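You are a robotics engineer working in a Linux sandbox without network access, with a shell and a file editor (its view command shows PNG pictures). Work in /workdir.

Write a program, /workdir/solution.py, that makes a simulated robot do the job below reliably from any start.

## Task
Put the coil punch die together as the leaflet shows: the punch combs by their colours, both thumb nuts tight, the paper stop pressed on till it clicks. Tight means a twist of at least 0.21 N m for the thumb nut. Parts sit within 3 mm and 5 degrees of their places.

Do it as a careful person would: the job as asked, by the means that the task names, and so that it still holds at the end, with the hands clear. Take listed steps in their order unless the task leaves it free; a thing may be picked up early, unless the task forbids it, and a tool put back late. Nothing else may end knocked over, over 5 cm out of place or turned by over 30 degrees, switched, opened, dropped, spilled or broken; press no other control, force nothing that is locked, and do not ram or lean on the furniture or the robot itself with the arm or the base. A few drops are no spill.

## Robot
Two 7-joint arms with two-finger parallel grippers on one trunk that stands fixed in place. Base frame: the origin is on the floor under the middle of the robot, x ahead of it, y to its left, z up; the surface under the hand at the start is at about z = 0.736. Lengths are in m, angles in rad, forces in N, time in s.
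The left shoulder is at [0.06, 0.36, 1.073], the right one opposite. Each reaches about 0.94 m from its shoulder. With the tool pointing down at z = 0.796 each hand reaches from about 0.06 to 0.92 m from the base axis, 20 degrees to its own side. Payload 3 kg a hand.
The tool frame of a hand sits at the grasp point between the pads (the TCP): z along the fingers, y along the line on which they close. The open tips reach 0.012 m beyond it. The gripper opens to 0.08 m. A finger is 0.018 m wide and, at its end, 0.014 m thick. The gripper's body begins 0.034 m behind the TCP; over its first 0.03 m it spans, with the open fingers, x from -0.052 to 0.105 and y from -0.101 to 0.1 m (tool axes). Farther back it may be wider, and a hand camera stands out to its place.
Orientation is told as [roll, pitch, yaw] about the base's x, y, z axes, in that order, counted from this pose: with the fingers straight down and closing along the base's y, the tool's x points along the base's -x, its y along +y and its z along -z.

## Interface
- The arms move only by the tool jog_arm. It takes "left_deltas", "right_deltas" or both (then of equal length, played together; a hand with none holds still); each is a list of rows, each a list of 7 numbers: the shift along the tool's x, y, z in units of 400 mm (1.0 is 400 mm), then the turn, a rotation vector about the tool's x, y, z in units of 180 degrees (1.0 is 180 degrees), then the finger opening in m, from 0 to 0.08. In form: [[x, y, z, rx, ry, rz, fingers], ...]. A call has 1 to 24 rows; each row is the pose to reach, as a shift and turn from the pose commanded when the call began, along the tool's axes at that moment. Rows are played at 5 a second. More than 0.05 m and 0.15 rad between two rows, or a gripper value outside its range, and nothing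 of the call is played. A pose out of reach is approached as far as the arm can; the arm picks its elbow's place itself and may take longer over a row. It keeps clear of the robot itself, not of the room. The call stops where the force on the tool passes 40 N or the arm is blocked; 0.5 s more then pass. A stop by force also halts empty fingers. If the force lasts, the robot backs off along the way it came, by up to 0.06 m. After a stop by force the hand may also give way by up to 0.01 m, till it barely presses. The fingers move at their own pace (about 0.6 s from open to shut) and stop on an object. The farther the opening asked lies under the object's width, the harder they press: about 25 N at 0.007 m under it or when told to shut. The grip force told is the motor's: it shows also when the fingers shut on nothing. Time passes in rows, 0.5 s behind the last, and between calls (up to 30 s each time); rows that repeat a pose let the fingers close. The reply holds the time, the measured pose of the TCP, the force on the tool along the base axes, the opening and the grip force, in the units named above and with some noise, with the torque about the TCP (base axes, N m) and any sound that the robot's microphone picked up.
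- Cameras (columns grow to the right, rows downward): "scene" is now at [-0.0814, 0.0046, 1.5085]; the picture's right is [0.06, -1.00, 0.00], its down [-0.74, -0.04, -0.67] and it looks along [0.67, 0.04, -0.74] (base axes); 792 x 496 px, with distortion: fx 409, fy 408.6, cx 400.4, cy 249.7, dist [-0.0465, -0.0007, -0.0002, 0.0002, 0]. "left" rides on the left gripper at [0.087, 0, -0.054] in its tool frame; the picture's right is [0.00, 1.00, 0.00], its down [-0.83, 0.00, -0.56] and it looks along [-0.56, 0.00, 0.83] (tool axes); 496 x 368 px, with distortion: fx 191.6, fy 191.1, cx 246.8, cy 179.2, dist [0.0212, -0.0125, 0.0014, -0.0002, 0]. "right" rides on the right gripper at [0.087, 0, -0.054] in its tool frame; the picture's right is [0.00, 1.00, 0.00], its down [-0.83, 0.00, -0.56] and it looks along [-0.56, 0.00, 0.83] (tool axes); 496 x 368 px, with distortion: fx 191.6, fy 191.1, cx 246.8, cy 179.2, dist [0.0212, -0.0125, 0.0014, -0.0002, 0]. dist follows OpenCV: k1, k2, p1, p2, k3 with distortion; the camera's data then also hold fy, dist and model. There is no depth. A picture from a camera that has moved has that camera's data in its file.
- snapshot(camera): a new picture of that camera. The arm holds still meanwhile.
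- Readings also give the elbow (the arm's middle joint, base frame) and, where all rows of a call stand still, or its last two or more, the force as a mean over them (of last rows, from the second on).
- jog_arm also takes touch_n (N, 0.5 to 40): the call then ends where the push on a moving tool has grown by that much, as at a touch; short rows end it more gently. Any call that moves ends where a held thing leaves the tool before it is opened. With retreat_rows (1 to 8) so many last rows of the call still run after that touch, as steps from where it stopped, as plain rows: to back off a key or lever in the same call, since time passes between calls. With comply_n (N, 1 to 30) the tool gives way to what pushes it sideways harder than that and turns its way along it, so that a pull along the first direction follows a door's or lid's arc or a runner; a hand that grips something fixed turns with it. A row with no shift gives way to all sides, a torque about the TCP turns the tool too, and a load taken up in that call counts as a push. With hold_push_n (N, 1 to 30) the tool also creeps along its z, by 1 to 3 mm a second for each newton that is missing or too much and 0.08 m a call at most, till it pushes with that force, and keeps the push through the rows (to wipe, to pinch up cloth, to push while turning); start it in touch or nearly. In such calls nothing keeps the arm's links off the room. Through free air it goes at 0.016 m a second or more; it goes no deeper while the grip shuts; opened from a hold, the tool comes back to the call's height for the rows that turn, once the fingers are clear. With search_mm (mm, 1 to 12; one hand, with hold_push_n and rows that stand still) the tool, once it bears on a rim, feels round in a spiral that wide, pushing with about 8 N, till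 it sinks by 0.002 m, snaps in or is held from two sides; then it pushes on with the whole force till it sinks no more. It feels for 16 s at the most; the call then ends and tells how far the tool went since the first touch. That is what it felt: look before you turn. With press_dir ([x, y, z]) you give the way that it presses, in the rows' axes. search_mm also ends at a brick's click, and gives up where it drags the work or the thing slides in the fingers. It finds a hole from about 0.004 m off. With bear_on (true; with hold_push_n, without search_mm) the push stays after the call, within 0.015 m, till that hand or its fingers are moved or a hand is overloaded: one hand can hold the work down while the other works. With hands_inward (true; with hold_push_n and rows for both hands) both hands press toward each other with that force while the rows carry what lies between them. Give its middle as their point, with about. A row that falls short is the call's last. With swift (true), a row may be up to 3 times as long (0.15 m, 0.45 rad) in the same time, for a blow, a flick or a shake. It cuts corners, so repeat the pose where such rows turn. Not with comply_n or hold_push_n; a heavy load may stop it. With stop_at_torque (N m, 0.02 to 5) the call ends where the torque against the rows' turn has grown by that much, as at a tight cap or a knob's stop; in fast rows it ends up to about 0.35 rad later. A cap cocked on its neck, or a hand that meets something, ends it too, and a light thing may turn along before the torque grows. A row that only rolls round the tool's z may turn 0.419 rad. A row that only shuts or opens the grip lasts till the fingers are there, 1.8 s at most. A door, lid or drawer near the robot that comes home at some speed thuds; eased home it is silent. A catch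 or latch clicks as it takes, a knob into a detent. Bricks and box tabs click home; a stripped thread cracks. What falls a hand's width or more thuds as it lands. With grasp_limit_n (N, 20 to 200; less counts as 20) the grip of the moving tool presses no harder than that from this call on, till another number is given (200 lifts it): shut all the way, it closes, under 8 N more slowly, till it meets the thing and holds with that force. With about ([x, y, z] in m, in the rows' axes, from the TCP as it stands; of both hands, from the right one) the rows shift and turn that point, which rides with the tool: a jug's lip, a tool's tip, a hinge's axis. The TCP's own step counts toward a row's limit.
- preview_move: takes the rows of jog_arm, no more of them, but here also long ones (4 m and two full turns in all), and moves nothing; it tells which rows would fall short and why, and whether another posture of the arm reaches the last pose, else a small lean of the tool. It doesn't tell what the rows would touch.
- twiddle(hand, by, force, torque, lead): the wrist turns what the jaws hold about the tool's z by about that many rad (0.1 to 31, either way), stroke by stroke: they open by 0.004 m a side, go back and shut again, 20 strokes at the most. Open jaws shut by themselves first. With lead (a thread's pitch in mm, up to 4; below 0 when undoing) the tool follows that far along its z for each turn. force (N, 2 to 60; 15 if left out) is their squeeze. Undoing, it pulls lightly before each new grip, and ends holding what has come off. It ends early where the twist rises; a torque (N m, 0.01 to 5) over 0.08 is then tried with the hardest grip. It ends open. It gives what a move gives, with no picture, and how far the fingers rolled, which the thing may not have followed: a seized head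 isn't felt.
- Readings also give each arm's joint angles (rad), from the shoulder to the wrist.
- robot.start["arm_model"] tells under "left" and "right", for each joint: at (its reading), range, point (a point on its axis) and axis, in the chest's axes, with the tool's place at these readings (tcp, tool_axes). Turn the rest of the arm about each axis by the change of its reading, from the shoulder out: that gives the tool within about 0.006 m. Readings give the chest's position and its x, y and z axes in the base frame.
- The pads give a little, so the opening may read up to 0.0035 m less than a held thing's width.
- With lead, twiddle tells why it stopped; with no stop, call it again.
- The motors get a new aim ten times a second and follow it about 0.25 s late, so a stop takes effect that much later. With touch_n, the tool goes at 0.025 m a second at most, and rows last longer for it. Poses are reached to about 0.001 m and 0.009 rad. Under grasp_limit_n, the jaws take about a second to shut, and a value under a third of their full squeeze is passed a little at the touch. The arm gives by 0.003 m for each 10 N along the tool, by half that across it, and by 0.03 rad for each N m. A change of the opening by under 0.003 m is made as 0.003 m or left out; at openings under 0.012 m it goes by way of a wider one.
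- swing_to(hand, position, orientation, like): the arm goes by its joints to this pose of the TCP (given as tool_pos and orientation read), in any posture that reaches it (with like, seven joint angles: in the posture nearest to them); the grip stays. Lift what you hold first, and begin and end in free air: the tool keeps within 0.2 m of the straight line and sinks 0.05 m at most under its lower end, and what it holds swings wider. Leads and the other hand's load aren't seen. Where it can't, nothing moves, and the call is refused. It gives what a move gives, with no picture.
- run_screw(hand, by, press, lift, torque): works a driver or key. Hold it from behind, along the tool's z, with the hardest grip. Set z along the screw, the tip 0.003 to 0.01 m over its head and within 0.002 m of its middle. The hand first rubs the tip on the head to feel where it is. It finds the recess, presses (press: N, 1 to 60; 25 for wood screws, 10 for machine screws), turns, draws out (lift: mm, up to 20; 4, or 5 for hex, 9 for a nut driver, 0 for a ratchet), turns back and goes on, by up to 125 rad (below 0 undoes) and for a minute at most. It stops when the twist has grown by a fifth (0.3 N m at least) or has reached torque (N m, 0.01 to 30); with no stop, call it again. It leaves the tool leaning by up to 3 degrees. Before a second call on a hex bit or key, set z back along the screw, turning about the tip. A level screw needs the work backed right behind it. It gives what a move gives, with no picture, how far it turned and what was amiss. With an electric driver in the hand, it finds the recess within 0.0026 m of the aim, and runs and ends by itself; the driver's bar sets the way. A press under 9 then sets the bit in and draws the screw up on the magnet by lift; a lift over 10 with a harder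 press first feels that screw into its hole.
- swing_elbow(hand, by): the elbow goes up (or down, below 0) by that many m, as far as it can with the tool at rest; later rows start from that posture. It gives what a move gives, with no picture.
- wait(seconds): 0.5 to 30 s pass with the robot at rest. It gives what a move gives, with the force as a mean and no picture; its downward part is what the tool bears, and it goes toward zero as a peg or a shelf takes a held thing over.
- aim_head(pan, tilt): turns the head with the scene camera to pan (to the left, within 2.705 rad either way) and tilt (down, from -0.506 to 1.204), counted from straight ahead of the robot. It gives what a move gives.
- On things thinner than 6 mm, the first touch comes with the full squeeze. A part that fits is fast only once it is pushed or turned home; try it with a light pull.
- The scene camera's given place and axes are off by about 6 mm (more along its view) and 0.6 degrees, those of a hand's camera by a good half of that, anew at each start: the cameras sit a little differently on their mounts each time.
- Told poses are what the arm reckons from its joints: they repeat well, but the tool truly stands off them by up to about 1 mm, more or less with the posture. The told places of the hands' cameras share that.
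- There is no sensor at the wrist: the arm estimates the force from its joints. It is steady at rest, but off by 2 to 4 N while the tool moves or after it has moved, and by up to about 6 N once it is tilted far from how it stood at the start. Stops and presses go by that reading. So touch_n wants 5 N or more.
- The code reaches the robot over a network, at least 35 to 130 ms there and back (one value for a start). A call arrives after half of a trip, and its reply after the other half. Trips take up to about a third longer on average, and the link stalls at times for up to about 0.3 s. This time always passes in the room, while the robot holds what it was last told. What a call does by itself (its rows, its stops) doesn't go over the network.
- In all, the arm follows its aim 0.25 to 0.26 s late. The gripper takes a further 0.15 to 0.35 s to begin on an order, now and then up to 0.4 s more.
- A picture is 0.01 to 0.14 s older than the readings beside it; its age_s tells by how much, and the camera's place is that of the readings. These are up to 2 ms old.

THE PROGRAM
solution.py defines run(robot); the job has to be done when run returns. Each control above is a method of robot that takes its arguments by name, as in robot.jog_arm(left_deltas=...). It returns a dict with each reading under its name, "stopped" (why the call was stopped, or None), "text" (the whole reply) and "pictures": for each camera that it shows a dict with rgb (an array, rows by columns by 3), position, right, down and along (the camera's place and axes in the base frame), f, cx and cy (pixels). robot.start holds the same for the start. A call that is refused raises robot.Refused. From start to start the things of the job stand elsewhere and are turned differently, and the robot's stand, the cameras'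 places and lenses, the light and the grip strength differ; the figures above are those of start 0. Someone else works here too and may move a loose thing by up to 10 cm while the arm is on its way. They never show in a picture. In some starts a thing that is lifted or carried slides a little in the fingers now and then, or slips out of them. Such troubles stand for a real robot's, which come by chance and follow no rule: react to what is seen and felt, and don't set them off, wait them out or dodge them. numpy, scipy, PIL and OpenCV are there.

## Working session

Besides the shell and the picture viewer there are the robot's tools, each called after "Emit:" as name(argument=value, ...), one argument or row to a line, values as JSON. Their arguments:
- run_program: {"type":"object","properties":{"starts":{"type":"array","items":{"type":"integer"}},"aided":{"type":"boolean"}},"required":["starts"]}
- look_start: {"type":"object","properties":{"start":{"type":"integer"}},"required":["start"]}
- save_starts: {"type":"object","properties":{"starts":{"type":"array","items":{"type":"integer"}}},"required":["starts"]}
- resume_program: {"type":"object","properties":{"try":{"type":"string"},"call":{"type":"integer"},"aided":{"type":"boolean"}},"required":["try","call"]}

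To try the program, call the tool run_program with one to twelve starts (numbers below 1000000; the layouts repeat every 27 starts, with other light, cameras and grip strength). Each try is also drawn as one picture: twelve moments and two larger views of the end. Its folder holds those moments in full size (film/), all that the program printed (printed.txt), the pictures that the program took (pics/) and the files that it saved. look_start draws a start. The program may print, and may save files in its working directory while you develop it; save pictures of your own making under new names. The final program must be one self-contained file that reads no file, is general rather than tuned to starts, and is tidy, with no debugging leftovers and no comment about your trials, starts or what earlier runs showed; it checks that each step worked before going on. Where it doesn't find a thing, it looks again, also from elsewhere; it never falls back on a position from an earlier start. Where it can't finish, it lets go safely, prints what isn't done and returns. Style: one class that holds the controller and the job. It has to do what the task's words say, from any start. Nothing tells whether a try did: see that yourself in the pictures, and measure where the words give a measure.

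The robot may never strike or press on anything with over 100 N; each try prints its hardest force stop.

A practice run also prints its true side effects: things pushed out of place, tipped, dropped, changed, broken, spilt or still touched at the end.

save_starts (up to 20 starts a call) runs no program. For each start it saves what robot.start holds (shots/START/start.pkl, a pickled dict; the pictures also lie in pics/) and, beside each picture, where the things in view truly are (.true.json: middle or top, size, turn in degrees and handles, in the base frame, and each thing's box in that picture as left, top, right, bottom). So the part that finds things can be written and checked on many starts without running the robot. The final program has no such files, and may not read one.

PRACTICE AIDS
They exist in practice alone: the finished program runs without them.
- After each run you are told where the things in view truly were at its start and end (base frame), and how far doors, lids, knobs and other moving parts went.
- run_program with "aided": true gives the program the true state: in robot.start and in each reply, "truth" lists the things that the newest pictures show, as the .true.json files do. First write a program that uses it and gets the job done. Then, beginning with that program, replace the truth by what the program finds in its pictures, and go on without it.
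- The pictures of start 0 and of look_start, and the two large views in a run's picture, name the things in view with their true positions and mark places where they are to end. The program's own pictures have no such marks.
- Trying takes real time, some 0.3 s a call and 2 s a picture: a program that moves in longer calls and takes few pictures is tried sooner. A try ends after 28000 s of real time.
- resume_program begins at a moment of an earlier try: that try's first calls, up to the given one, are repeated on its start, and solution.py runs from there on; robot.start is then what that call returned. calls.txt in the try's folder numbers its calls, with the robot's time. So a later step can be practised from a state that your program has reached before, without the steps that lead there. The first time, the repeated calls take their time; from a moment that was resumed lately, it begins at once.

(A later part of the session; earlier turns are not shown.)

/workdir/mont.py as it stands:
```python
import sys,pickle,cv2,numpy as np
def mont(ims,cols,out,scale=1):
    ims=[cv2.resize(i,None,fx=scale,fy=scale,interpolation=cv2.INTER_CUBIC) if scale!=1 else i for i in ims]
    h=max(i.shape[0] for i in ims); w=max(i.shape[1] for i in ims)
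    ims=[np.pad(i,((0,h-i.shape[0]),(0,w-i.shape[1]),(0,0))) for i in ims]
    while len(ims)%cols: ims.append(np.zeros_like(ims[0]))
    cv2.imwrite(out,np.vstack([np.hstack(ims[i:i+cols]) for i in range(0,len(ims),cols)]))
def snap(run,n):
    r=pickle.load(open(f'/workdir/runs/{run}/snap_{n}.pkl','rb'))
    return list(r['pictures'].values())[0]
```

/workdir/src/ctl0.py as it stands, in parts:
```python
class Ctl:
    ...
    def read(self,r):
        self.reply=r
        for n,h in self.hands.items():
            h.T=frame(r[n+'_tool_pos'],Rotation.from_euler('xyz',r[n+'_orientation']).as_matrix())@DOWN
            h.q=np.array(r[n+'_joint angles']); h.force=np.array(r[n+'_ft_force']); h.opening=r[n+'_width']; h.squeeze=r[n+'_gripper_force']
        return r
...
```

```bash
cd /workdir && ls && wc -l src/*.py dev.py
```

```text
__pycache__
base.py
dev.py
mont.py
pics
runs
shots
solution.py
src
start0
tmp
   46 src/ctl0.py
  117 src/geo.py
  104 src/kin.py
  161 src/vis.py
   72 dev.py
  500 total
```

```bash
cd /workdir && cat src/geo.py src/vis.py
```

```text
import itertools
from types import SimpleNamespace as Record

import cv2
import numpy as np
from scipy.spatial.transform import Rotation

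X, Y, Z = np.eye(3)
MM = 0.001


# ---------------------------------------------------------------- geometry

def frame(p=(0, 0, 0), R=None):
    """A 4x4 pose from a place and a rotation matrix."""
    T = np.eye(4)
    T[:3, 3] = p
    if R is not None:
        T[:3, :3] = R
    return T


def turn(axis, angle=1.0):
    """A 4x4 pose that turns about an axis through the origin."""
    return frame(R=Rotation.from_rotvec(np.asarray(axis, float) * angle).as_matrix())


def inv(T):
    return frame(-T[:3, :3].T @ T[:3, 3], T[:3, :3].T)


def apply(T, P):
    return np.asarray(P) @ T[:3, :3].T + T[:3, 3]


def norm(v):
    return np.sqrt(np.sum(np.square(v), axis=-1))


def unit(v):
    return v / np.maximum(norm(v), 1e-12)[..., None]


def rotvec(R):
    return Rotation.from_matrix(R).as_rotvec()


def nudged(T, step):
    """The pose shifted by step[:3] and turned about its own origin by step[3:], both in outer axes."""
    return frame(T[:3, 3] + step[:3], Rotation.from_rotvec(step[3:]).as_matrix() @ T[:3, :3])


def offset(A, B):
    """The step that takes pose A to pose B."""
    return np.r_[B[:3, 3] - A[:3, 3], rotvec(B[:3, :3] @ A[:3, :3].T)]


def box(centre, size, T=np.eye(4)):
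    """A solid block, given in mm. A row holds the rotation, the middle, the half sizes and 'is round'."""
    T = frame(np.array(centre) * MM) @ T
    return np.r_[T[:3, :3].ravel(), T[:3, 3], np.array(size) * MM / 2, 0]


def rod(centre, diameter, length):
    """A solid cylinder along z, given in mm."""
    return np.r_[box(centre, (diameter, diameter, length))[:-1], 1]


def placed(solids, T):
    out = np.array(solids, float).reshape(-1, 16)
    out[:, :9] = (T[:3, :3] @ out[:, :9].reshape(-1, 3, 3)).reshape(-1, 9)
    out[:, 9:12] = apply(T, out[:, 9:12])
    return out


def inside_axes(solids, P):
    """The points in the axes of each solid: solids x points x 3."""
    return (P[None] - solids[:, None, 9:12]) @ solids[:, :9].reshape(-1, 3, 3)


def distance(solids, P):
    """Signed distance from each solid to each point: solids x points."""
    L = inside_axes(solids, P)
    q = np.abs(L) - solids[:, None, 12:15]
    rounds = solids[:, 15] > 0
    q[rounds, :, 0] = np.hypot(L[rounds, :, 0], L[rounds, :, 1]) - solids[rounds, 12:13]
    q[rounds, :, 1] = -1
    return norm(np.maximum(q, 0)) + np.minimum(q.max(-1), 0)


def hidden(solids, P, eye, slack=0.25 * MM):
    """Which of the points lie behind one of the solids, seen from the eye."""
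    if not len(P):
        return np.zeros(0, bool)
    middle = P.mean(0)
    line = middle - eye
    along = np.clip((solids[:, 9:12] - eye) @ line / (line @ line), 0, 1)
    gap = distance_to_own(solids, eye + along[:, None] * line)
    solids = solids[gap < norm(P - middle).max() + norm(solids[:, 12:15])]
    if not len(solids):
        return np.zeros(len(P), bool)
    a = inside_axes(solids, P)
    d = inside_axes(solids, eye[None]) - a + 1e-12
    half = solids[:, None, 12:15] - slack
    t1, t2 = (-half - a) / d, (half - a) / d
    enter, leave = np.minimum(t1, t2), np.maximum(t1, t2)
    rounds = solids[:, 15] > 0
    a, d = a[rounds, :, :2], d[rounds, :, :2]
    dd, ad = (d * d).sum(-1), (a * d).sum(-1)
    root = ad ** 2 - dd * ((a * a).sum(-1) - half[rounds, :, 0] ** 2)
    root = np.where(root > 0, np.sqrt(np.abs(root)), -1.0)
    enter[rounds, :, 0], leave[rounds, :, 0] = (-ad - root) / dd, (-ad + root) / dd
    return (np.maximum(enter.max(-1), 0) < np.minimum(leave.min(-1), 1)).any(0)


def distance_to_own(solids, P):
    return norm(P - solids[:, 9:12])


# ---------------------------------------------------------------- shapes and their edges

def box_edges(solid, spacing):
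    """Points on a block's edges. A row holds place, direction, the two face normals and the two face widths."""
    half, rows = solid[12:15], []
    for k, sa, sb in itertools.product(range(3), (-1, 1), (-1, 1)):
        a, b = (k + 1) % 3, (k + 2) % 3
        span = half[k] - min(2 * MM, half[k] / 2)
        for s in np.linspace(-span, span, int(np.clip(2 * span / spacing + 1, 2, 40))):
            E = np.eye(3)
            rows.append(np.r_[s * E[k] + sa * half[a] * E[a] + sb * half[b] * E[b], E[k], sa * E[a], sb * E[b],
                              2 * half[b], 2 * half[a]])
    return moved_edges(np.array(rows), solid)


def circle_edges(centre, radius, facing, spacing, wall=None):
    """Points on the rim of a rod of length wall, or on the mouth of a hole."""
    angles = np.linspace(0, 2 * np.pi, int(max(8, 2 * np.pi * radius / spacing)) // 2 * 2, endpoint=False)
    out = np.c_[np.cos(angles), np.sin(angles), 0 * angles]
    up = np.tile(facing * Z, (len(out), 1))
    widths = np.tile([2 * radius, wall] if wall else [1, 1], (len(out), 1))
    return np.c_[centre + radius * out, np.cross(Z, out), up, out if wall else up, widths]


def moved_edges(rows, solid):
    R = solid[:9].reshape(3, 3)
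    rows[:, :12] = (rows[:, :12].reshape(-1, 4, 3) @ R.T).reshape(-1, 12)
    rows[:, :3] += solid[9:12]
    return rows


def shape(solids, holes=(), spacing=2.0, unseen=(), **more):
    """A rigid thing: its solids, and the edges to be looked for in pictures.

    holes are (x, y, z, diameter, facing) in mm; unseen solids block views and hands but show no edges.
    """
    spacing *= MM
    edges = [circle_edges(np.array(h[:3]) * MM, h[3] * MM / 2, h[4], min(spacing, 1.5 * MM)) for h in holes]
    for s in solids:
        if s[15]:
            edges += [moved_edges(circle_edges(k * s[14] * Z, s[12], k, min(spacing, 2 * MM), 2 * s[14]), s)
                      for k in (-1, 1) if s[12] > 2 * MM]
        else:
            edges.append(box_edges(s, spacing))
    every, edges = np.array(list(solids) + list(unseen)), np.vstack(edges)
    edges = edges[distance(every, edges[:, :3] + 0.3 * MM * edges[:, 6:9] + 0.3 * MM * edges[:, 9:12]
                           ).min(0) > -0.4 * MM]
    return Record(solids=every, rods=[s for s in solids if s[15]], edges=edges, spacing=min(spacing, 2.5 * MM),
                  radius=(norm(every[:, 9:12]) + norm(every[:, 12:15])).max(), **more)


def outline(form, eye, focal):
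    """The edge points of a shape that show from the eye (in its own axes): places, directions, trust."""
    E = form.edges
    sight = eye - E[:, :3]
    far = norm(sight)
    facing = np.c_[(E[:, 6:9] * sight).sum(1), (E[:, 9:12] * sight).sum(1)] / far[:, None]
    width = facing * E[:, 12:14] * focal / far[:, None]
    trust = np.where(((width > 0.4) & (width < 3)).any(1), 0.25, 1.0)
    keep = facing.max(1) > 0.05
    P, D, W = [E[keep, :3]], [E[keep, 3:6]], [trust[keep]]
    for s in form.rods:
        to_eye = (eye - s[9:12]) * (1, 1, 0)
        sine = s[12] / max(norm(to_eye), 1e-9)
        if sine < 0.5:
            heights = np.linspace(-1, 1, max(2, int(2 * s[14] / form.spacing)))[:, None] * (s[14] - MM) * Z
            for side in (-1, 1):
                out = sine * unit(to_eye) + side * np.sqrt(1 - sine ** 2) * np.cross(Z, unit(to_eye))
                P.append(s[9:12] + s[12] * out + heights)
                D.append(np.tile(Z, (len(heights), 1)))
                W.append(np.ones(len(heights)))
    P, D, W = np.vstack(P), np.vstack(D), np.concatenate(W)
    keep = ~hidden(form.solids, P, eye)
    return P[keep], D[keep], W[keep]


# ---------------------------------------------------------------- pictures

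def project(view, P):
    """Pixels of base-frame points, and the points in the camera's axes."""
    C = (P - view.T[:3, 3]) @ view.T[:3, :3]
    xy = np.clip(C[..., :2] / np.maximum(C[..., 2:], 1e-3), -2, 2)
    x, y = xy[..., 0], xy[..., 1]
    k1, k2, p1, p2 = view.dist[:4]
    r2 = x * x + y * y
    bend = 1 + k1 * r2 + k2 * r2 * r2
    return np.stack([(x * bend + 2 * p1 * x * y + p2 * (r2 + 2 * x * x)) * view.K[0, 0] + view.K[0, 2],
                     (y * bend + p1 * (r2 + 2 * y * y) + 2 * p2 * x * y) * view.K[1, 1] + view.K[1, 2]], -1), C


def rays(view, pixels):
    flat = cv2.undistortPoints(np.asarray(pixels, float).reshape(-1, 1, 2), view.K, view.dist).reshape(-1, 2)
    return unit(np.c_[flat, np.ones(len(flat))] @ view.T[:3, :3].T)


def sample(image, uv, how=cv2.INTER_LINEAR):
    """The image's values at any array of pixels."""
    flat = uv.reshape(-1, 2).astype(np.float32)
    grid = np.zeros((len(flat) // 512 + 1, 512, 2), np.float32)
    grid.reshape(-1, 2)[:len(flat)] = flat
    out = cv2.remap(image, grid, None, how, borderMode=cv2.BORDER_REPLICATE)
    return out.reshape((-1,) + image.shape[2:])[:len(flat)].reshape(uv.shape[:-1] + image.shape[2:])


def in_picture(view, uv, C, border=4):
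    h, w = view.image.shape[:2]
    return (C[..., 2] > 0.02) & (uv > border).all(-1) & (uv[..., 0] < w - 1 - border) & (uv[..., 1] < h - 1 - border)


def seen_edges(form, T, view, others):
    """The edge points of a shape at pose T that this view can show, in the shape's axes."""
    eye = view.T[:3, 3]
    P, D, W = outline(form, apply(inv(T), eye), view.K[0, 0])
    world = apply(T, P)
    keep = in_picture(view, *project(view, world))
    keep[keep] = ~hidden(view.robot, world[keep], eye, -1.5 * MM)
    if others is not None and len(others):
        keep[keep] = ~hidden(others, world[keep], eye)
    return P[keep], D[keep], W[keep]


def edge_normals(view, P, D):
    """Pixels of edge points, the edges' normals there, and how the pixels' shift along them follows the points."""
    uv, C = project(view, P)
    xy, d = C[..., :2] / C[..., 2:], D @ view.T[:3, :3]
    along = unit(d[..., :2] - xy * d[..., 2:])
    n = np.stack([-along[..., 1], along[..., 0]], -1)
    slope = np.concatenate([n, -(n * xy).sum(-1, keepdims=True)], -1) * view.K[0, 0] / C[..., 2:]
    return uv, n, slope @ view.T[:3, :3].T


def change_across(view, uv, n, how=cv2.INTER_LINEAR):
    """How fast the colour changes along the normals n at these pixels."""
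    return norm(sample(view.gx, uv, how) * n[..., :1] + sample(view.gy, uv, how) * n[..., 1:])


def find_edges(view, uv, n, reach):
    """How far along its normal the picture's edge lies from each pixel, and how clear that edge is (0 to 1)."""
    steps = np.arange(-reach - 1, reach + 1.01, 0.5)
    line = uv[:, None] + steps[:, None] * n[:, None]
    change = change_across(view, line, n[:, None], cv2.INTER_CUBIC)
    strength = change[:, 1:-1] * sample(view.gain, line[:, 1:-1])
    before, mid, after = change[:, :-2], change[:, 1:-1], change[:, 2:]
    worth = np.sqrt(strength) * ((mid >= before) & (mid > after)) * np.exp(-0.5 * (steps[1:-1] / reach) ** 2)
    rows, best = np.arange(len(uv)), worth.argmax(1)
    before, mid, after = before[rows, best], mid[rows, best], after[rows, best]
    shift = steps[1:-1][best] + 0.25 * np.clip((after - before) / np.maximum(2 * mid - before - after, 1e-9), -1, 1)
    return shift, (worth[rows, best] > 0) * strength[rows, best] ** 2 / (strength[rows, best] ** 2 + 9)


def make_view(picture, T, robot):
    """A picture made ready for measuring; robot holds the solids of the hands as they stood."""
    light = cv2.GaussianBlur((picture['rgb'].astype(np.float32) / 255) ** 2.2, (0, 0), 0.6)
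    gx, gy = (cv2.Sobel(light, cv2.CV_32F, k, 1 - k, ksize=3) / 8 for k in (1, 0))
    gain = (norm(light) + 0.01) ** -0.55
    gain /= np.median(norm(gx) * gain)
    K = np.array([[picture['f'], 0, picture['cx']], [0, picture.get('fy', picture['f']), picture['cy']], [0, 0, 1]])
    return Record(image=light ** (1 / 2.2), gx=gx, gy=gy, gain=gain, K=K,
                  dist=np.array(picture.get('dist', np.zeros(5)), float), T=T, robot=robot)
```

```bash
cd /workdir && cat src/kin.py src/ctl0.py dev.py solution.py
```

```text
# ---------------------------------------------------------------- the robot's own shape

DOWN = frame(R=np.diag([-1.0, 1.0, -1.0]))
LENS = frame([0.087, 0, -0.054], Rotation.from_matrix([[0, -0.827, -0.562], [1, 0, 0], [0, -0.562, 0.827]]).as_matrix())
PALM = np.array([box((0, 0, -44), (40, 204, 20)), box((0, 0, -82), (52, 204, 56)), box((-40, 0, -61), (25, 35, 37))])
CAMERA_BODY = np.array([box((90, 0, -64), (27, 28, 27), turn(Y, -0.6)), box((55, 0, -81), (56, 12, 12), turn(Y, -0.35))])
WRIST = np.array([rod((0, 0, -190), 92, 160), box((0, -60, -133), (50, 64, 46))])


def finger_solids(opening):
    inner = opening / MM / 2
    return np.array([solid for s in (-1, 1) for solid in (
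        box((0, s * (inner + 7), 3), (18, 14, 18)), box((0, s * (inner + 14), -11), (19, 11, 26), turn(X, s * 0.5)),
        box((0, s * (inner + 19), -27), (21, 14, 16)))])


def surface_points(solids, spacing):
    """Points that cover the surfaces of the solids, edges and corners included."""
    out = []
    for s in solids:
        half = s[12:15]
        G = np.stack(np.meshgrid(*[np.linspace(-h, h, int(np.ceil(2 * h / spacing)) + 1) for h in half]), -1)
        G = G[(np.abs(G) > half - 1e-9).any(-1)]
        if s[15]:
            G[:, :2] *= (np.abs(G[:, :2]).max(1) / np.maximum(norm(G[:, :2]), 1e-9))[:, None]
        out.append(G @ s[:9].reshape(3, 3).T + s[9:12])
    out = np.vstack(out)
    return out[distance(np.asarray(solids), out).min(0) > -0.5 * MM]


BODY_POINTS = np.vstack([surface_points(PALM[:1], 8 * MM), surface_points(np.vstack([PALM[1:], WRIST]), 16 * MM),
                         surface_points(np.vstack([PALM[2:], CAMERA_BODY]), 8 * MM)])
FINGER_POINTS = surface_points(finger_solids(0.02), 4.7 * MM)


def finger_points(opening):
    return FINGER_POINTS + np.sign(FINGER_POINTS[:, 1:2]) * Y * (opening - 0.02) / 2


def make_arm(model, chest):
    """One arm's joint axes and tool pose in the base frame, at the model's readings."""
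    axes = unit(np.array(model['axis']) @ chest[:3, :3].T)
    points = apply(chest, model['point'])
    cross = np.array([np.cross(np.eye(3), a) for a in axes])
    tool = chest @ frame(model['tcp'], Rotation.from_matrix(np.array(model['tool_axes']).T).as_matrix())
    low, high = np.array(model['range']).T
    return Record(at=np.array(model['at']), axes=axes, points=points, cross=cross, tool=tool, low=low, high=high)


def forward(arm, q):
    """For rows of joint angles: the tool poses, and the joints' points and axes."""
    T = np.tile(np.eye(4), (len(q), 1, 1))
    points, axes = np.empty((2, len(q), 7, 3))
    for j in range(7):
        points[:, j], axes[:, j] = T[:, :3, :3] @ arm.points[j] + T[:, :3, 3], T[:, :3, :3] @ arm.axes[j]
        angle = (q[:, j] - arm.at[j])[:, None, None]
        T[:, :3, :3] = T[:, :3, :3] @ (np.eye(3) + np.sin(angle) * arm.cross[j]
                                       + (1 - np.cos(angle)) * (arm.cross[j] @ arm.cross[j]))
        T[:, :3, 3] = points[:, j] - T[:, :3, :3] @ arm.points[j]
    return T @ arm.tool, points, axes


EASY_JOINTS = np.array([0.0, 0.3, 0.0, 1.8, 0.0, 0.9, -0.8])
JOINT_UNEASE = np.array([0.25, 0.1, 0.7, 0.0, 0.25, 0.1, 0.08])
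JOINT_MARGIN = np.array([0.15, 0.1, 0.15, 0.4, 0.15, 0.12, 0.15])


def inverse(arm, goals, q, easing=0.5, rounds=36):
    """Joint angles that reach the goal poses, found from the rows q, and whether they do."""
    q = np.array(q, float)
    low, high = arm.low + JOINT_MARGIN, arm.high - JOINT_MARGIN
    for k in range(rounds):
        T, points, axes = forward(arm, q)
        miss = np.c_[goals[:, :3, 3] - T[:, :3, 3], 0.3 * rotvec(goals[:, :3, :3] @ T[:, :3, :3].transpose(0, 2, 1))]
        if k == rounds - 1 or (k > 2 and not easing and np.abs(miss).max() < 1e-4):
            break
        J = np.concatenate([np.cross(axes, T[:, None, :3, 3] - points), 0.3 * axes], -1)
        wish = easing * (k < rounds - 8) * JOINT_UNEASE * (EASY_JOINTS - q)
        J *= np.where((q <= low) | (q >= high), 0.15, 1.0)[..., None] if k % 3 else 1.0
        rest = miss - (wish[:, None] @ J)[:, 0]
        step = wish + (J @ np.linalg.solve(J.transpose(0, 2, 1) @ J + 1e-4 * np.eye(6), rest[..., None]))[..., 0]
        q = np.clip(q + step * np.minimum(1, 0.5 / (np.abs(step).max(1, keepdims=True) + 1e-9)), low, high)
    return q, norm(miss) < 0.7 * MM


def unease(arm, q):
    """How awkward postures are: far from an easy one, or near the joints' ends."""
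    room = np.minimum(q - arm.low, arm.high - q) - JOINT_MARGIN
    return (JOINT_UNEASE * (q - EASY_JOINTS) ** 2).sum(-1) + (np.maximum(0.3 - room, 0) ** 2).sum(-1) * 8


LINK_RADII = np.array([0.085] * 3 + [0.08] + [0.07] * 4 + [0.065, 0.06, 0.055])


def link_balls(arm, q):
    """Middles of balls that cover the arm from the upper arm to the wrist: postures x balls x 3."""
    T, points, _ = forward(arm, q)
    shoulder, elbow, wrist = points[:, 1], points[:, 3], points[:, 5]
    flange = T[:, :3, 3] - 0.207 * T[:, :3, 2]
    return np.stack([shoulder + s * (elbow - shoulder) for s in (0.4, 0.7, 1.0)]
                    + [elbow + s * (wrist - elbow) for s in (0.2, 0.4, 0.6, 0.8, 1.0)]
                    + [(wrist + flange) / 2, flange, flange + 0.04 * T[:, :3, 2]], 1)
class Ctl:
    def __init__(self, robot):
        self.robot=robot; s=robot.start
        chest=frame(s['chest position'],np.array(s['chest axes']).T)
        self.hands={n:Record(name=n,arm=make_arm(s['arm_model'][n],chest),asked=s[n+'_width'],lens=None) for n in ('left','right')}
        self.read(s)
        for h in self.hands.values(): h.aim=h.T
        self.n=0
    def read(self,r):
        self.reply=r
        for n,h in self.hands.items():
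            h.T=frame(r[n+'_tool_pos'],Rotation.from_euler('xyz',r[n+'_orientation']).as_matrix())@DOWN
            h.q=np.array(r[n+'_joint angles']); h.force=np.array(r[n+'_ft_force']); h.opening=r[n+'_width']; h.squeeze=r[n+'_gripper_force']
        return r
    def jog(self,h,goal,opening=None,step=.03,ang=.12,rest=1,**kw):
        if opening is not None: h.asked=opening
        d=offset(h.aim,goal); n=max(1,int(np.ceil(max(norm(d[:3])/step,norm(d[3:])/ang))))
        path=[nudged(h.aim,d*k/n) for k in range(1,n+1)]+[goal]*rest
        while path:
            rows=[]
            for T in path[:24]:
                L=inv(h.aim)@T; rows.append([*map(float,L[:3,3]/.4),*map(float,rotvec(L[:3,:3])/np.pi),float(h.asked)])
            r=self.read(self.robot.jog_arm(**{h.name+'_deltas':rows},**kw))
            if r['stopped']: h.aim=h.T; print('stopped',r['stopped']); return r['stopped']
            h.aim=path[:24][-1]; path=path[24:]
    def solve(self,h,T):
        seeds=np.array([h.q]+[EASY_JOINTS+[0,0,a,0,b,0,c] for a,b in((0,0),(.7,-1),(-.7,1)) for c in(-2,0,2)])
        q,ok=inverse(h.arm,np.tile(T,(len(seeds),1,1)),seeds)
        if not ok.any(): return None
        return q[np.argmin(unease(h.arm,q)+1e3*~ok)]
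    def swing(self,h,T):
        q=self.solve(h,T)
        if q is None: print('no ik'); return False
        t0=self.reply['time_s']; q0=h.q
        try: r=self.read(self.robot.swing_to(hand=h.name,position=[*map(float,T[:3,3])],orientation=[*map(float,Rotation.from_matrix((T@DOWN)[:3,:3]).as_euler('xyz'))],like=[*map(float,q)]))
        except self.robot.Refused as e: print('refused',e); return False
        h.aim=T
        print('swing dq %.2f dt %.1f'%(np.abs(q-q0).max(),r['time_s']-t0),'off',np.abs(h.q-q).max().round(2),(offset(T,h.T)*1000).round(1),r['stopped'] or '')
        return True
    def snap(self,h,name):
        self.read(self.robot.wait(seconds=.5))
        r=self.robot.snapshot(camera=h.name); r['state']={k:v for k,v in self.reply.items() if k not in('pictures','text')}
        pickle.dump(r,open(f'snap_{name}.pkl','wb')); return r['pictures'][h.name]
def tool(yaw,pitch=0): return turn(Z,yaw)@turn(Y,pitch)@DOWN
def looking(target,R,dist):
    C=R@LENS; C[:3,3]=np.array(target)-dist*C[:3,2]; return C@inv(LENS)
import pickle,glob,json,sys,os,time
for f in ('geo','vis','kin','ctl0'): exec(open(f'/workdir/src/{f}.py').read())
np.set_printoptions(precision=3,suppress=True,linewidth=180)
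def told(p):
    R=np.array([p['right'],p['down'],p['along']]).T
    return frame(p['position'],Rotation.from_matrix(R).as_matrix())
CAMN=frame([.087,0,-.054],Rotation.from_matrix(np.array([[0,1,0],[-.827,0,-.562],[-.562,0,.827]]).T).as_matrix())
def fingers(w):
    out=[box((0,0,-72),(44,204,76))]
    for s in (-1,1):
        out+=[box((0,s*(w*500+7),3),(18,14,18)),box((0,s*(w*500+14),-12),(20,11,26),turn(X,s*.5)),box((0,s*(w*500+19),-27),(21,14,16))]
    return np.array(out)
def old(run,n,w=.08):
    p=list(pickle.load(open(f'/workdir/runs/{run}/snap_{n}.pkl','rb'))['pictures'].values())[0]
    T=told(p); v=make_view(p,T,placed(fingers(w),T@inv(CAMN))); v.told=T; v.rgb=p['rgb']; return v
def draw(v,items,k=4,pad=12,flip=True,others=None,size=None):
    pts=[]
    for form,T in items:
        P,D,W=seen_edges(form,T,v,others); pts.append(project(v,apply(T,P))[0])
    pts=np.vstack(pts)
    if not len(pts): return np.zeros((10,10,3),np.uint8)
    lo=np.maximum(pts.min(0)-pad,0).astype(int); hi=(pts.max(0)+pad).astype(int)
    c=np.ascontiguousarray(v.rgb[lo[1]:hi[1],lo[0]:hi[0],::-1])
    if size: k=size/max(c.shape[:2])
    im=cv2.resize(c,None,fx=k,fy=k,interpolation=cv2.INTER_CUBIC)
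    for q in ((pts-lo+.5)*k-.5): cv2.circle(im,(int(round(q[0])),int(round(q[1]))),1,(255,0,255),-1)
    return im[::-1,::-1].copy() if flip else im
sys.path.insert(0,'/workdir')
from mont import mont
def pfit(build,x0,free,views,reaches=(8,6,4,3,2,2,1.5,1.5),eye=None,scale=None):
    """build(x)->list of (form,T); fits entries of dict x0 named in free, plus hand-eye if eye is None"""
    x=dict(x0); E=np.eye(4) if eye is None else eye
    for reach in reaches:
        A=[];b=[];w=[]
        items=build(x); alt=[build({**x,k:x[k]+1e-3}) for k in free]
        for v in views:
            v.T=v.told@E
            for i,(form,T) in enumerate(items):
                e=apply(inv(T),v.T[:3,3])
                P,D,W=seen_edges(form,T,v,None)
                if not len(P): continue
                Pw=apply(T,P); uv,n,g=edge_normals(v,Pw,D@T[:3,:3].T); s,c=find_edges(v,uv,n,reach)
                J=[]
                for a in alt:
                    f2,T2=a[i]; P2=apply(T2,outline(f2,apply(inv(T2),v.T[:3,3]),v.K[0,0])[0])
                    from scipy.spatial import cKDTree
                    dd,j=cKDTree(P2).query(Pw); J.append(((P2[j]-Pw)*g).sum(1)/1e-3*(dd<2e-5))
                if eye is None:
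                    gc=g@v.T[:3,:3]; C=apply(inv(v.T),Pw); J+=list((-gc*MM).T)+list((-np.cross(C,gc)*.01).T)
                A.append(np.array(J).T); b.append(s); w.append(c*W)
        A=np.vstack(A);b=np.concatenate(b);w=np.concatenate(w); d=np.zeros(A.shape[1])
        for it in range(5):
            ww=w/(1+((b-A@d)/(reach*.3 if it else reach))**2)
            d=np.linalg.solve(A.T@(A*ww[:,None])+.3*np.eye(A.shape[1]),A.T@(ww*b))
        for k,dk in zip(free,d): x[k]+=dk
        if eye is None: E=E@nudged(np.eye(4),np.r_[d[-6:-3]*MM,d[-3:]*.01])
    r=b-A@d
    print('n',len(b),'med|r|',np.median(np.abs(r[w>.5])).round(3),{k:round(float(x[k]),2) for k in free},'eye',offset(np.eye(4),E)*1000)
    return x,E
def at(x,y,z,yaw): return frame(np.array([x,y,z])*MM)@turn(Z,np.radians(yaw))
def ortho(v,T,ur,vr,res,grid=10):
    u=np.arange(ur[0],ur[1],res); w=np.arange(vr[1],vr[0],-res)
    P=apply(T,np.stack([*np.meshgrid(u,w),np.zeros((len(w),len(u)))],-1)*MM)
    im=np.ascontiguousarray(sample(np.ascontiguousarray(v.rgb[...,::-1]),project(v,P)[0],cv2.INTER_CUBIC))
    if grid:
        for k in range(int(np.ceil(ur[0]/grid)),int(ur[1]/grid)+1):
            c=int(round((k*grid-ur[0])/res))
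            if c<im.shape[1]: im[::5,c]=(0,255,255); k%2 or cv2.putText(im,str(k*grid),(c+1,10),0,.35,(0,0,255))
        for k in range(int(np.ceil(vr[0]/grid)),int(vr[1]/grid)+1):
            c=int(round((vr[1]-k*grid)/res))
            if c<im.shape[0]: im[c,::5]=(0,255,255); k%2 or cv2.putText(im,str(k*grid),(0,c-1),0,.35,(0,0,255))
    return im
exec(open('/workdir/dev.py').read())
def run(robot):
    c=Ctl(robot); L,R=c.hands['left'],c.hands['right']
    import builtins,io,contextlib
    with contextlib.redirect_stdout(io.StringIO()) as log:
        c.swing(L,frame([.35,.62,1.0])@tool(.6)); c.swing(R,frame([.35,-.62,1.0])@tool(-.6))
        c.read(robot.aim_head(pan=0.1,tilt=.85)); c.read(robot.wait(seconds=.5))
        r=robot.snapshot(camera='scene'); pickle.dump(r,open('snap_scene.pkl','wb'))
        tr=r['truth']; d=[t for t in tr if t['name']=='die plate'][0]
        F=frame([*d['centre'][:2],d['centre'][2]-.027])@turn(Z,np.radians(d['yaw']+90))
        def go(h,lst):
            for i,(x,y,yaw,p,dist) in enumerate(lst):
                P=apply(F,[x*MM,y*MM,0])
                for dy,dp in((0,0),(0,-.2),(.4,0),(-.4,0),(.4,-.3),(-.4,-.3)):
                    T=looking(P,tool(yaw+dy,p+dp),dist)
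                    if c.solve(h,T) is not None and c.swing(h,T): c.snap(h,h.name[0]+str(i)); break
                else: print('skip',h.name,i,file=sys.stderr)
        go(R,[(70,-450,-1.1,.1,.28),(70,-560,0,0,.28),(-30,-680,0,.45,.25),(-10,-500,1.4,.45,.25),(190,-680,2.6,.55,.25),(190,-500,3.1,.55,.25),(150,-320,3.3,.55,.26)])
        c.swing(R,frame([.45,-.5,1.05])@tool(1.5))
        go(L,[(80,-150,1.1,.1,.28),(80,-50,0,0,.28),(-30,60,0,.45,.25),(-20,-200,-1.4,.45,.25),(190,60,-2.6,.55,.25),(180,-180,-3.2,.55,.25)])
    print([l for l in log.getvalue().split('\n') if 'refus' in l or 'stop' in l])
```

View /workdir/start0/pics/000_scene.png

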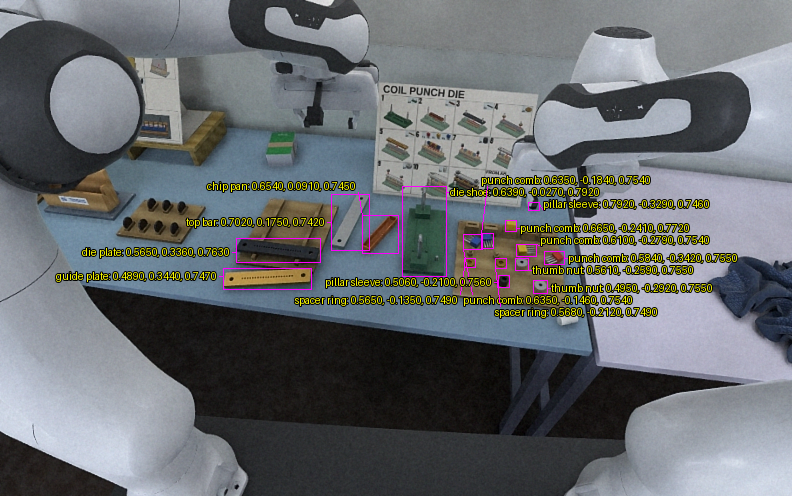

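```bash
cd /workdir && cat mont.py; python -c "
exec(open('dev.py').read())
r=pickle.load(open('runs/011_start0/snap_scene.pkl','rb'))
for t in r['truth']: print(t)
ims=[]
for n in ['r0','r1','r2','r3','r4','r5','r6','l0','l1','l2','l3','l4']:
    p=list(pickle.load(open(f'runs/011_start0/snap_{n}.pkl','rb'))['pictures'].values())[0]
    ims.append(p['rgb'][::-1,::-1,::-1])
im=np.vstack([np.hstack(ims[i:i+3]) for i in range(0,12,3)])
cv2.imwrite('tmp/a.png',im)
"
```

```text
import sys,pickle,cv2,numpy as np
def mont(ims,cols,out,scale=1):
    ims=[cv2.resize(i,None,fx=scale,fy=scale,interpolation=cv2.INTER_CUBIC) if scale!=1 else i for i in ims]
    h=max(i.shape[0] for i in ims); w=max(i.shape[1] for i in ims)
    ims=[np.pad(i,((0,h-i.shape[0]),(0,w-i.shape[1]),(0,0))) for i in ims]
    while len(ims)%cols: ims.append(np.zeros_like(ims[0]))
    cv2.imwrite(out,np.vstack([np.hstack(ims[i:i+cols]) for i in range(0,len(ims),cols)]))
def snap(run,n):
    r=pickle.load(open(f'/workdir/runs/{run}/snap_{n}.pkl','rb'))
    return list(r['pictures'].values())[0]
{'name': 'die shoe', 'centre': [0.639, -0.027, 0.792], 'size': [0.22, 0.1, 0.113], 'yaw': -2.0, 'tilt': 0, 'foot_top_z': [0.736, 0.849]}
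{'name': 'chip pan', 'centre': [0.654, 0.091, 0.745], 'size': [0.132, 0.026, 0.018], 'yaw': -29.0, 'tilt': 0, 'foot_top_z': [0.736, 0.754]}
{'name': 'die plate', 'centre': [0.565, 0.336, 0.763], 'size': [0.204, 0.036, 0.01], 'yaw': -96.0, 'tilt': 0, 'foot_top_z': [0.758, 0.768]}
{'name': 'guide plate', 'centre': [0.489, 0.344, 0.747], 'size': [0.204, 0.036, 0.012], 'yaw': -84.0, 'tilt': 8, 'foot_top_z': [0.736, 0.758]}
{'name': 'top bar', 'centre': [0.702, 0.175, 0.742], 'size': [0.204, 0.036, 0.012], 'yaw': 168.0, 'tilt': 0, 'foot_top_z': [0.736, 0.748]}
{'name': 'punch comb', 'centre': [0.635, -0.146, 0.754], 'size': [0.024, 0.016, 0.041], 'yaw': -36.0, 'tilt': 90, 'foot_top_z': [0.746, 0.762]}
{'name': 'punch comb', 'centre': [0.665, -0.241, 0.772], 'size': [0.024, 0.016, 0.043], 'yaw': -96.0, 'tilt': 0, 'foot_top_z': [0.751, 0.794]}
{'name': 'punch comb', 'centre': [0.584, -0.342, 0.755], 'size': [0.024, 0.016, 0.045], 'yaw': 29.0, 'tilt': 93, 'foot_top_z': [0.746, 0.764]}
{'name': 'punch comb', 'centre': [0.61, -0.279, 0.754], 'size': [0.024, 0.016, 0.043], 'yaw': -175.0, 'tilt': 90, 'foot_top_z': [0.746, 0.762]}
{'name': 'punch comb', 'centre': [0.635, -0.184, 0.754], 'size': [0.024, 0.016, 0.041], 'yaw': 97.0, 'tilt': 90, 'foot_top_z': [0.746, 0.762]}
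{'name': 'spacer ring', 'centre': [0.565, -0.135, 0.749], 'size': [0.026, 0.026, 0.006], 'yaw': -84.0, 'tilt': 0, 'foot_top_z': [0.746, 0.752]}
{'name': 'pillar sleeve', 'centre': [0.506, -0.21, 0.756], 'size': [0.022, 0.022, 0.021], 'yaw': 66.0, 'tilt': 0, 'foot_top_z': [0.746, 0.767]}
{'name': 'spacer ring', 'centre': [0.568, -0.212, 0.749], 'size': [0.026, 0.026, 0.006], 'yaw': -96.0, 'tilt': 0, 'foot_top_z': [0.746, 0.752]}
{'name': 'pillar sleeve', 'centre': [0.792, -0.329, 0.746], 'size': [0.022, 0.022, 0.021], 'yaw': 1.0, 'tilt': 0, 'foot_top_z': [0.736, 0.757]}
{'name': 'thumb nut', 'centre': [0.561, -0.259, 0.755], 'size': [0.03, 0.03, 0.018], 'yaw': -78.0, 'tilt': 0, 'foot_top_z': [0.746, 0.764]}
{'name': 'thumb nut', 'centre': [0.495, -0.292, 0.755], 'size': [0.03, 0.03, 0.018], 'yaw': -155.0, 'tilt': 0, 'foot_top_z': [0.746, 0.764]}
```

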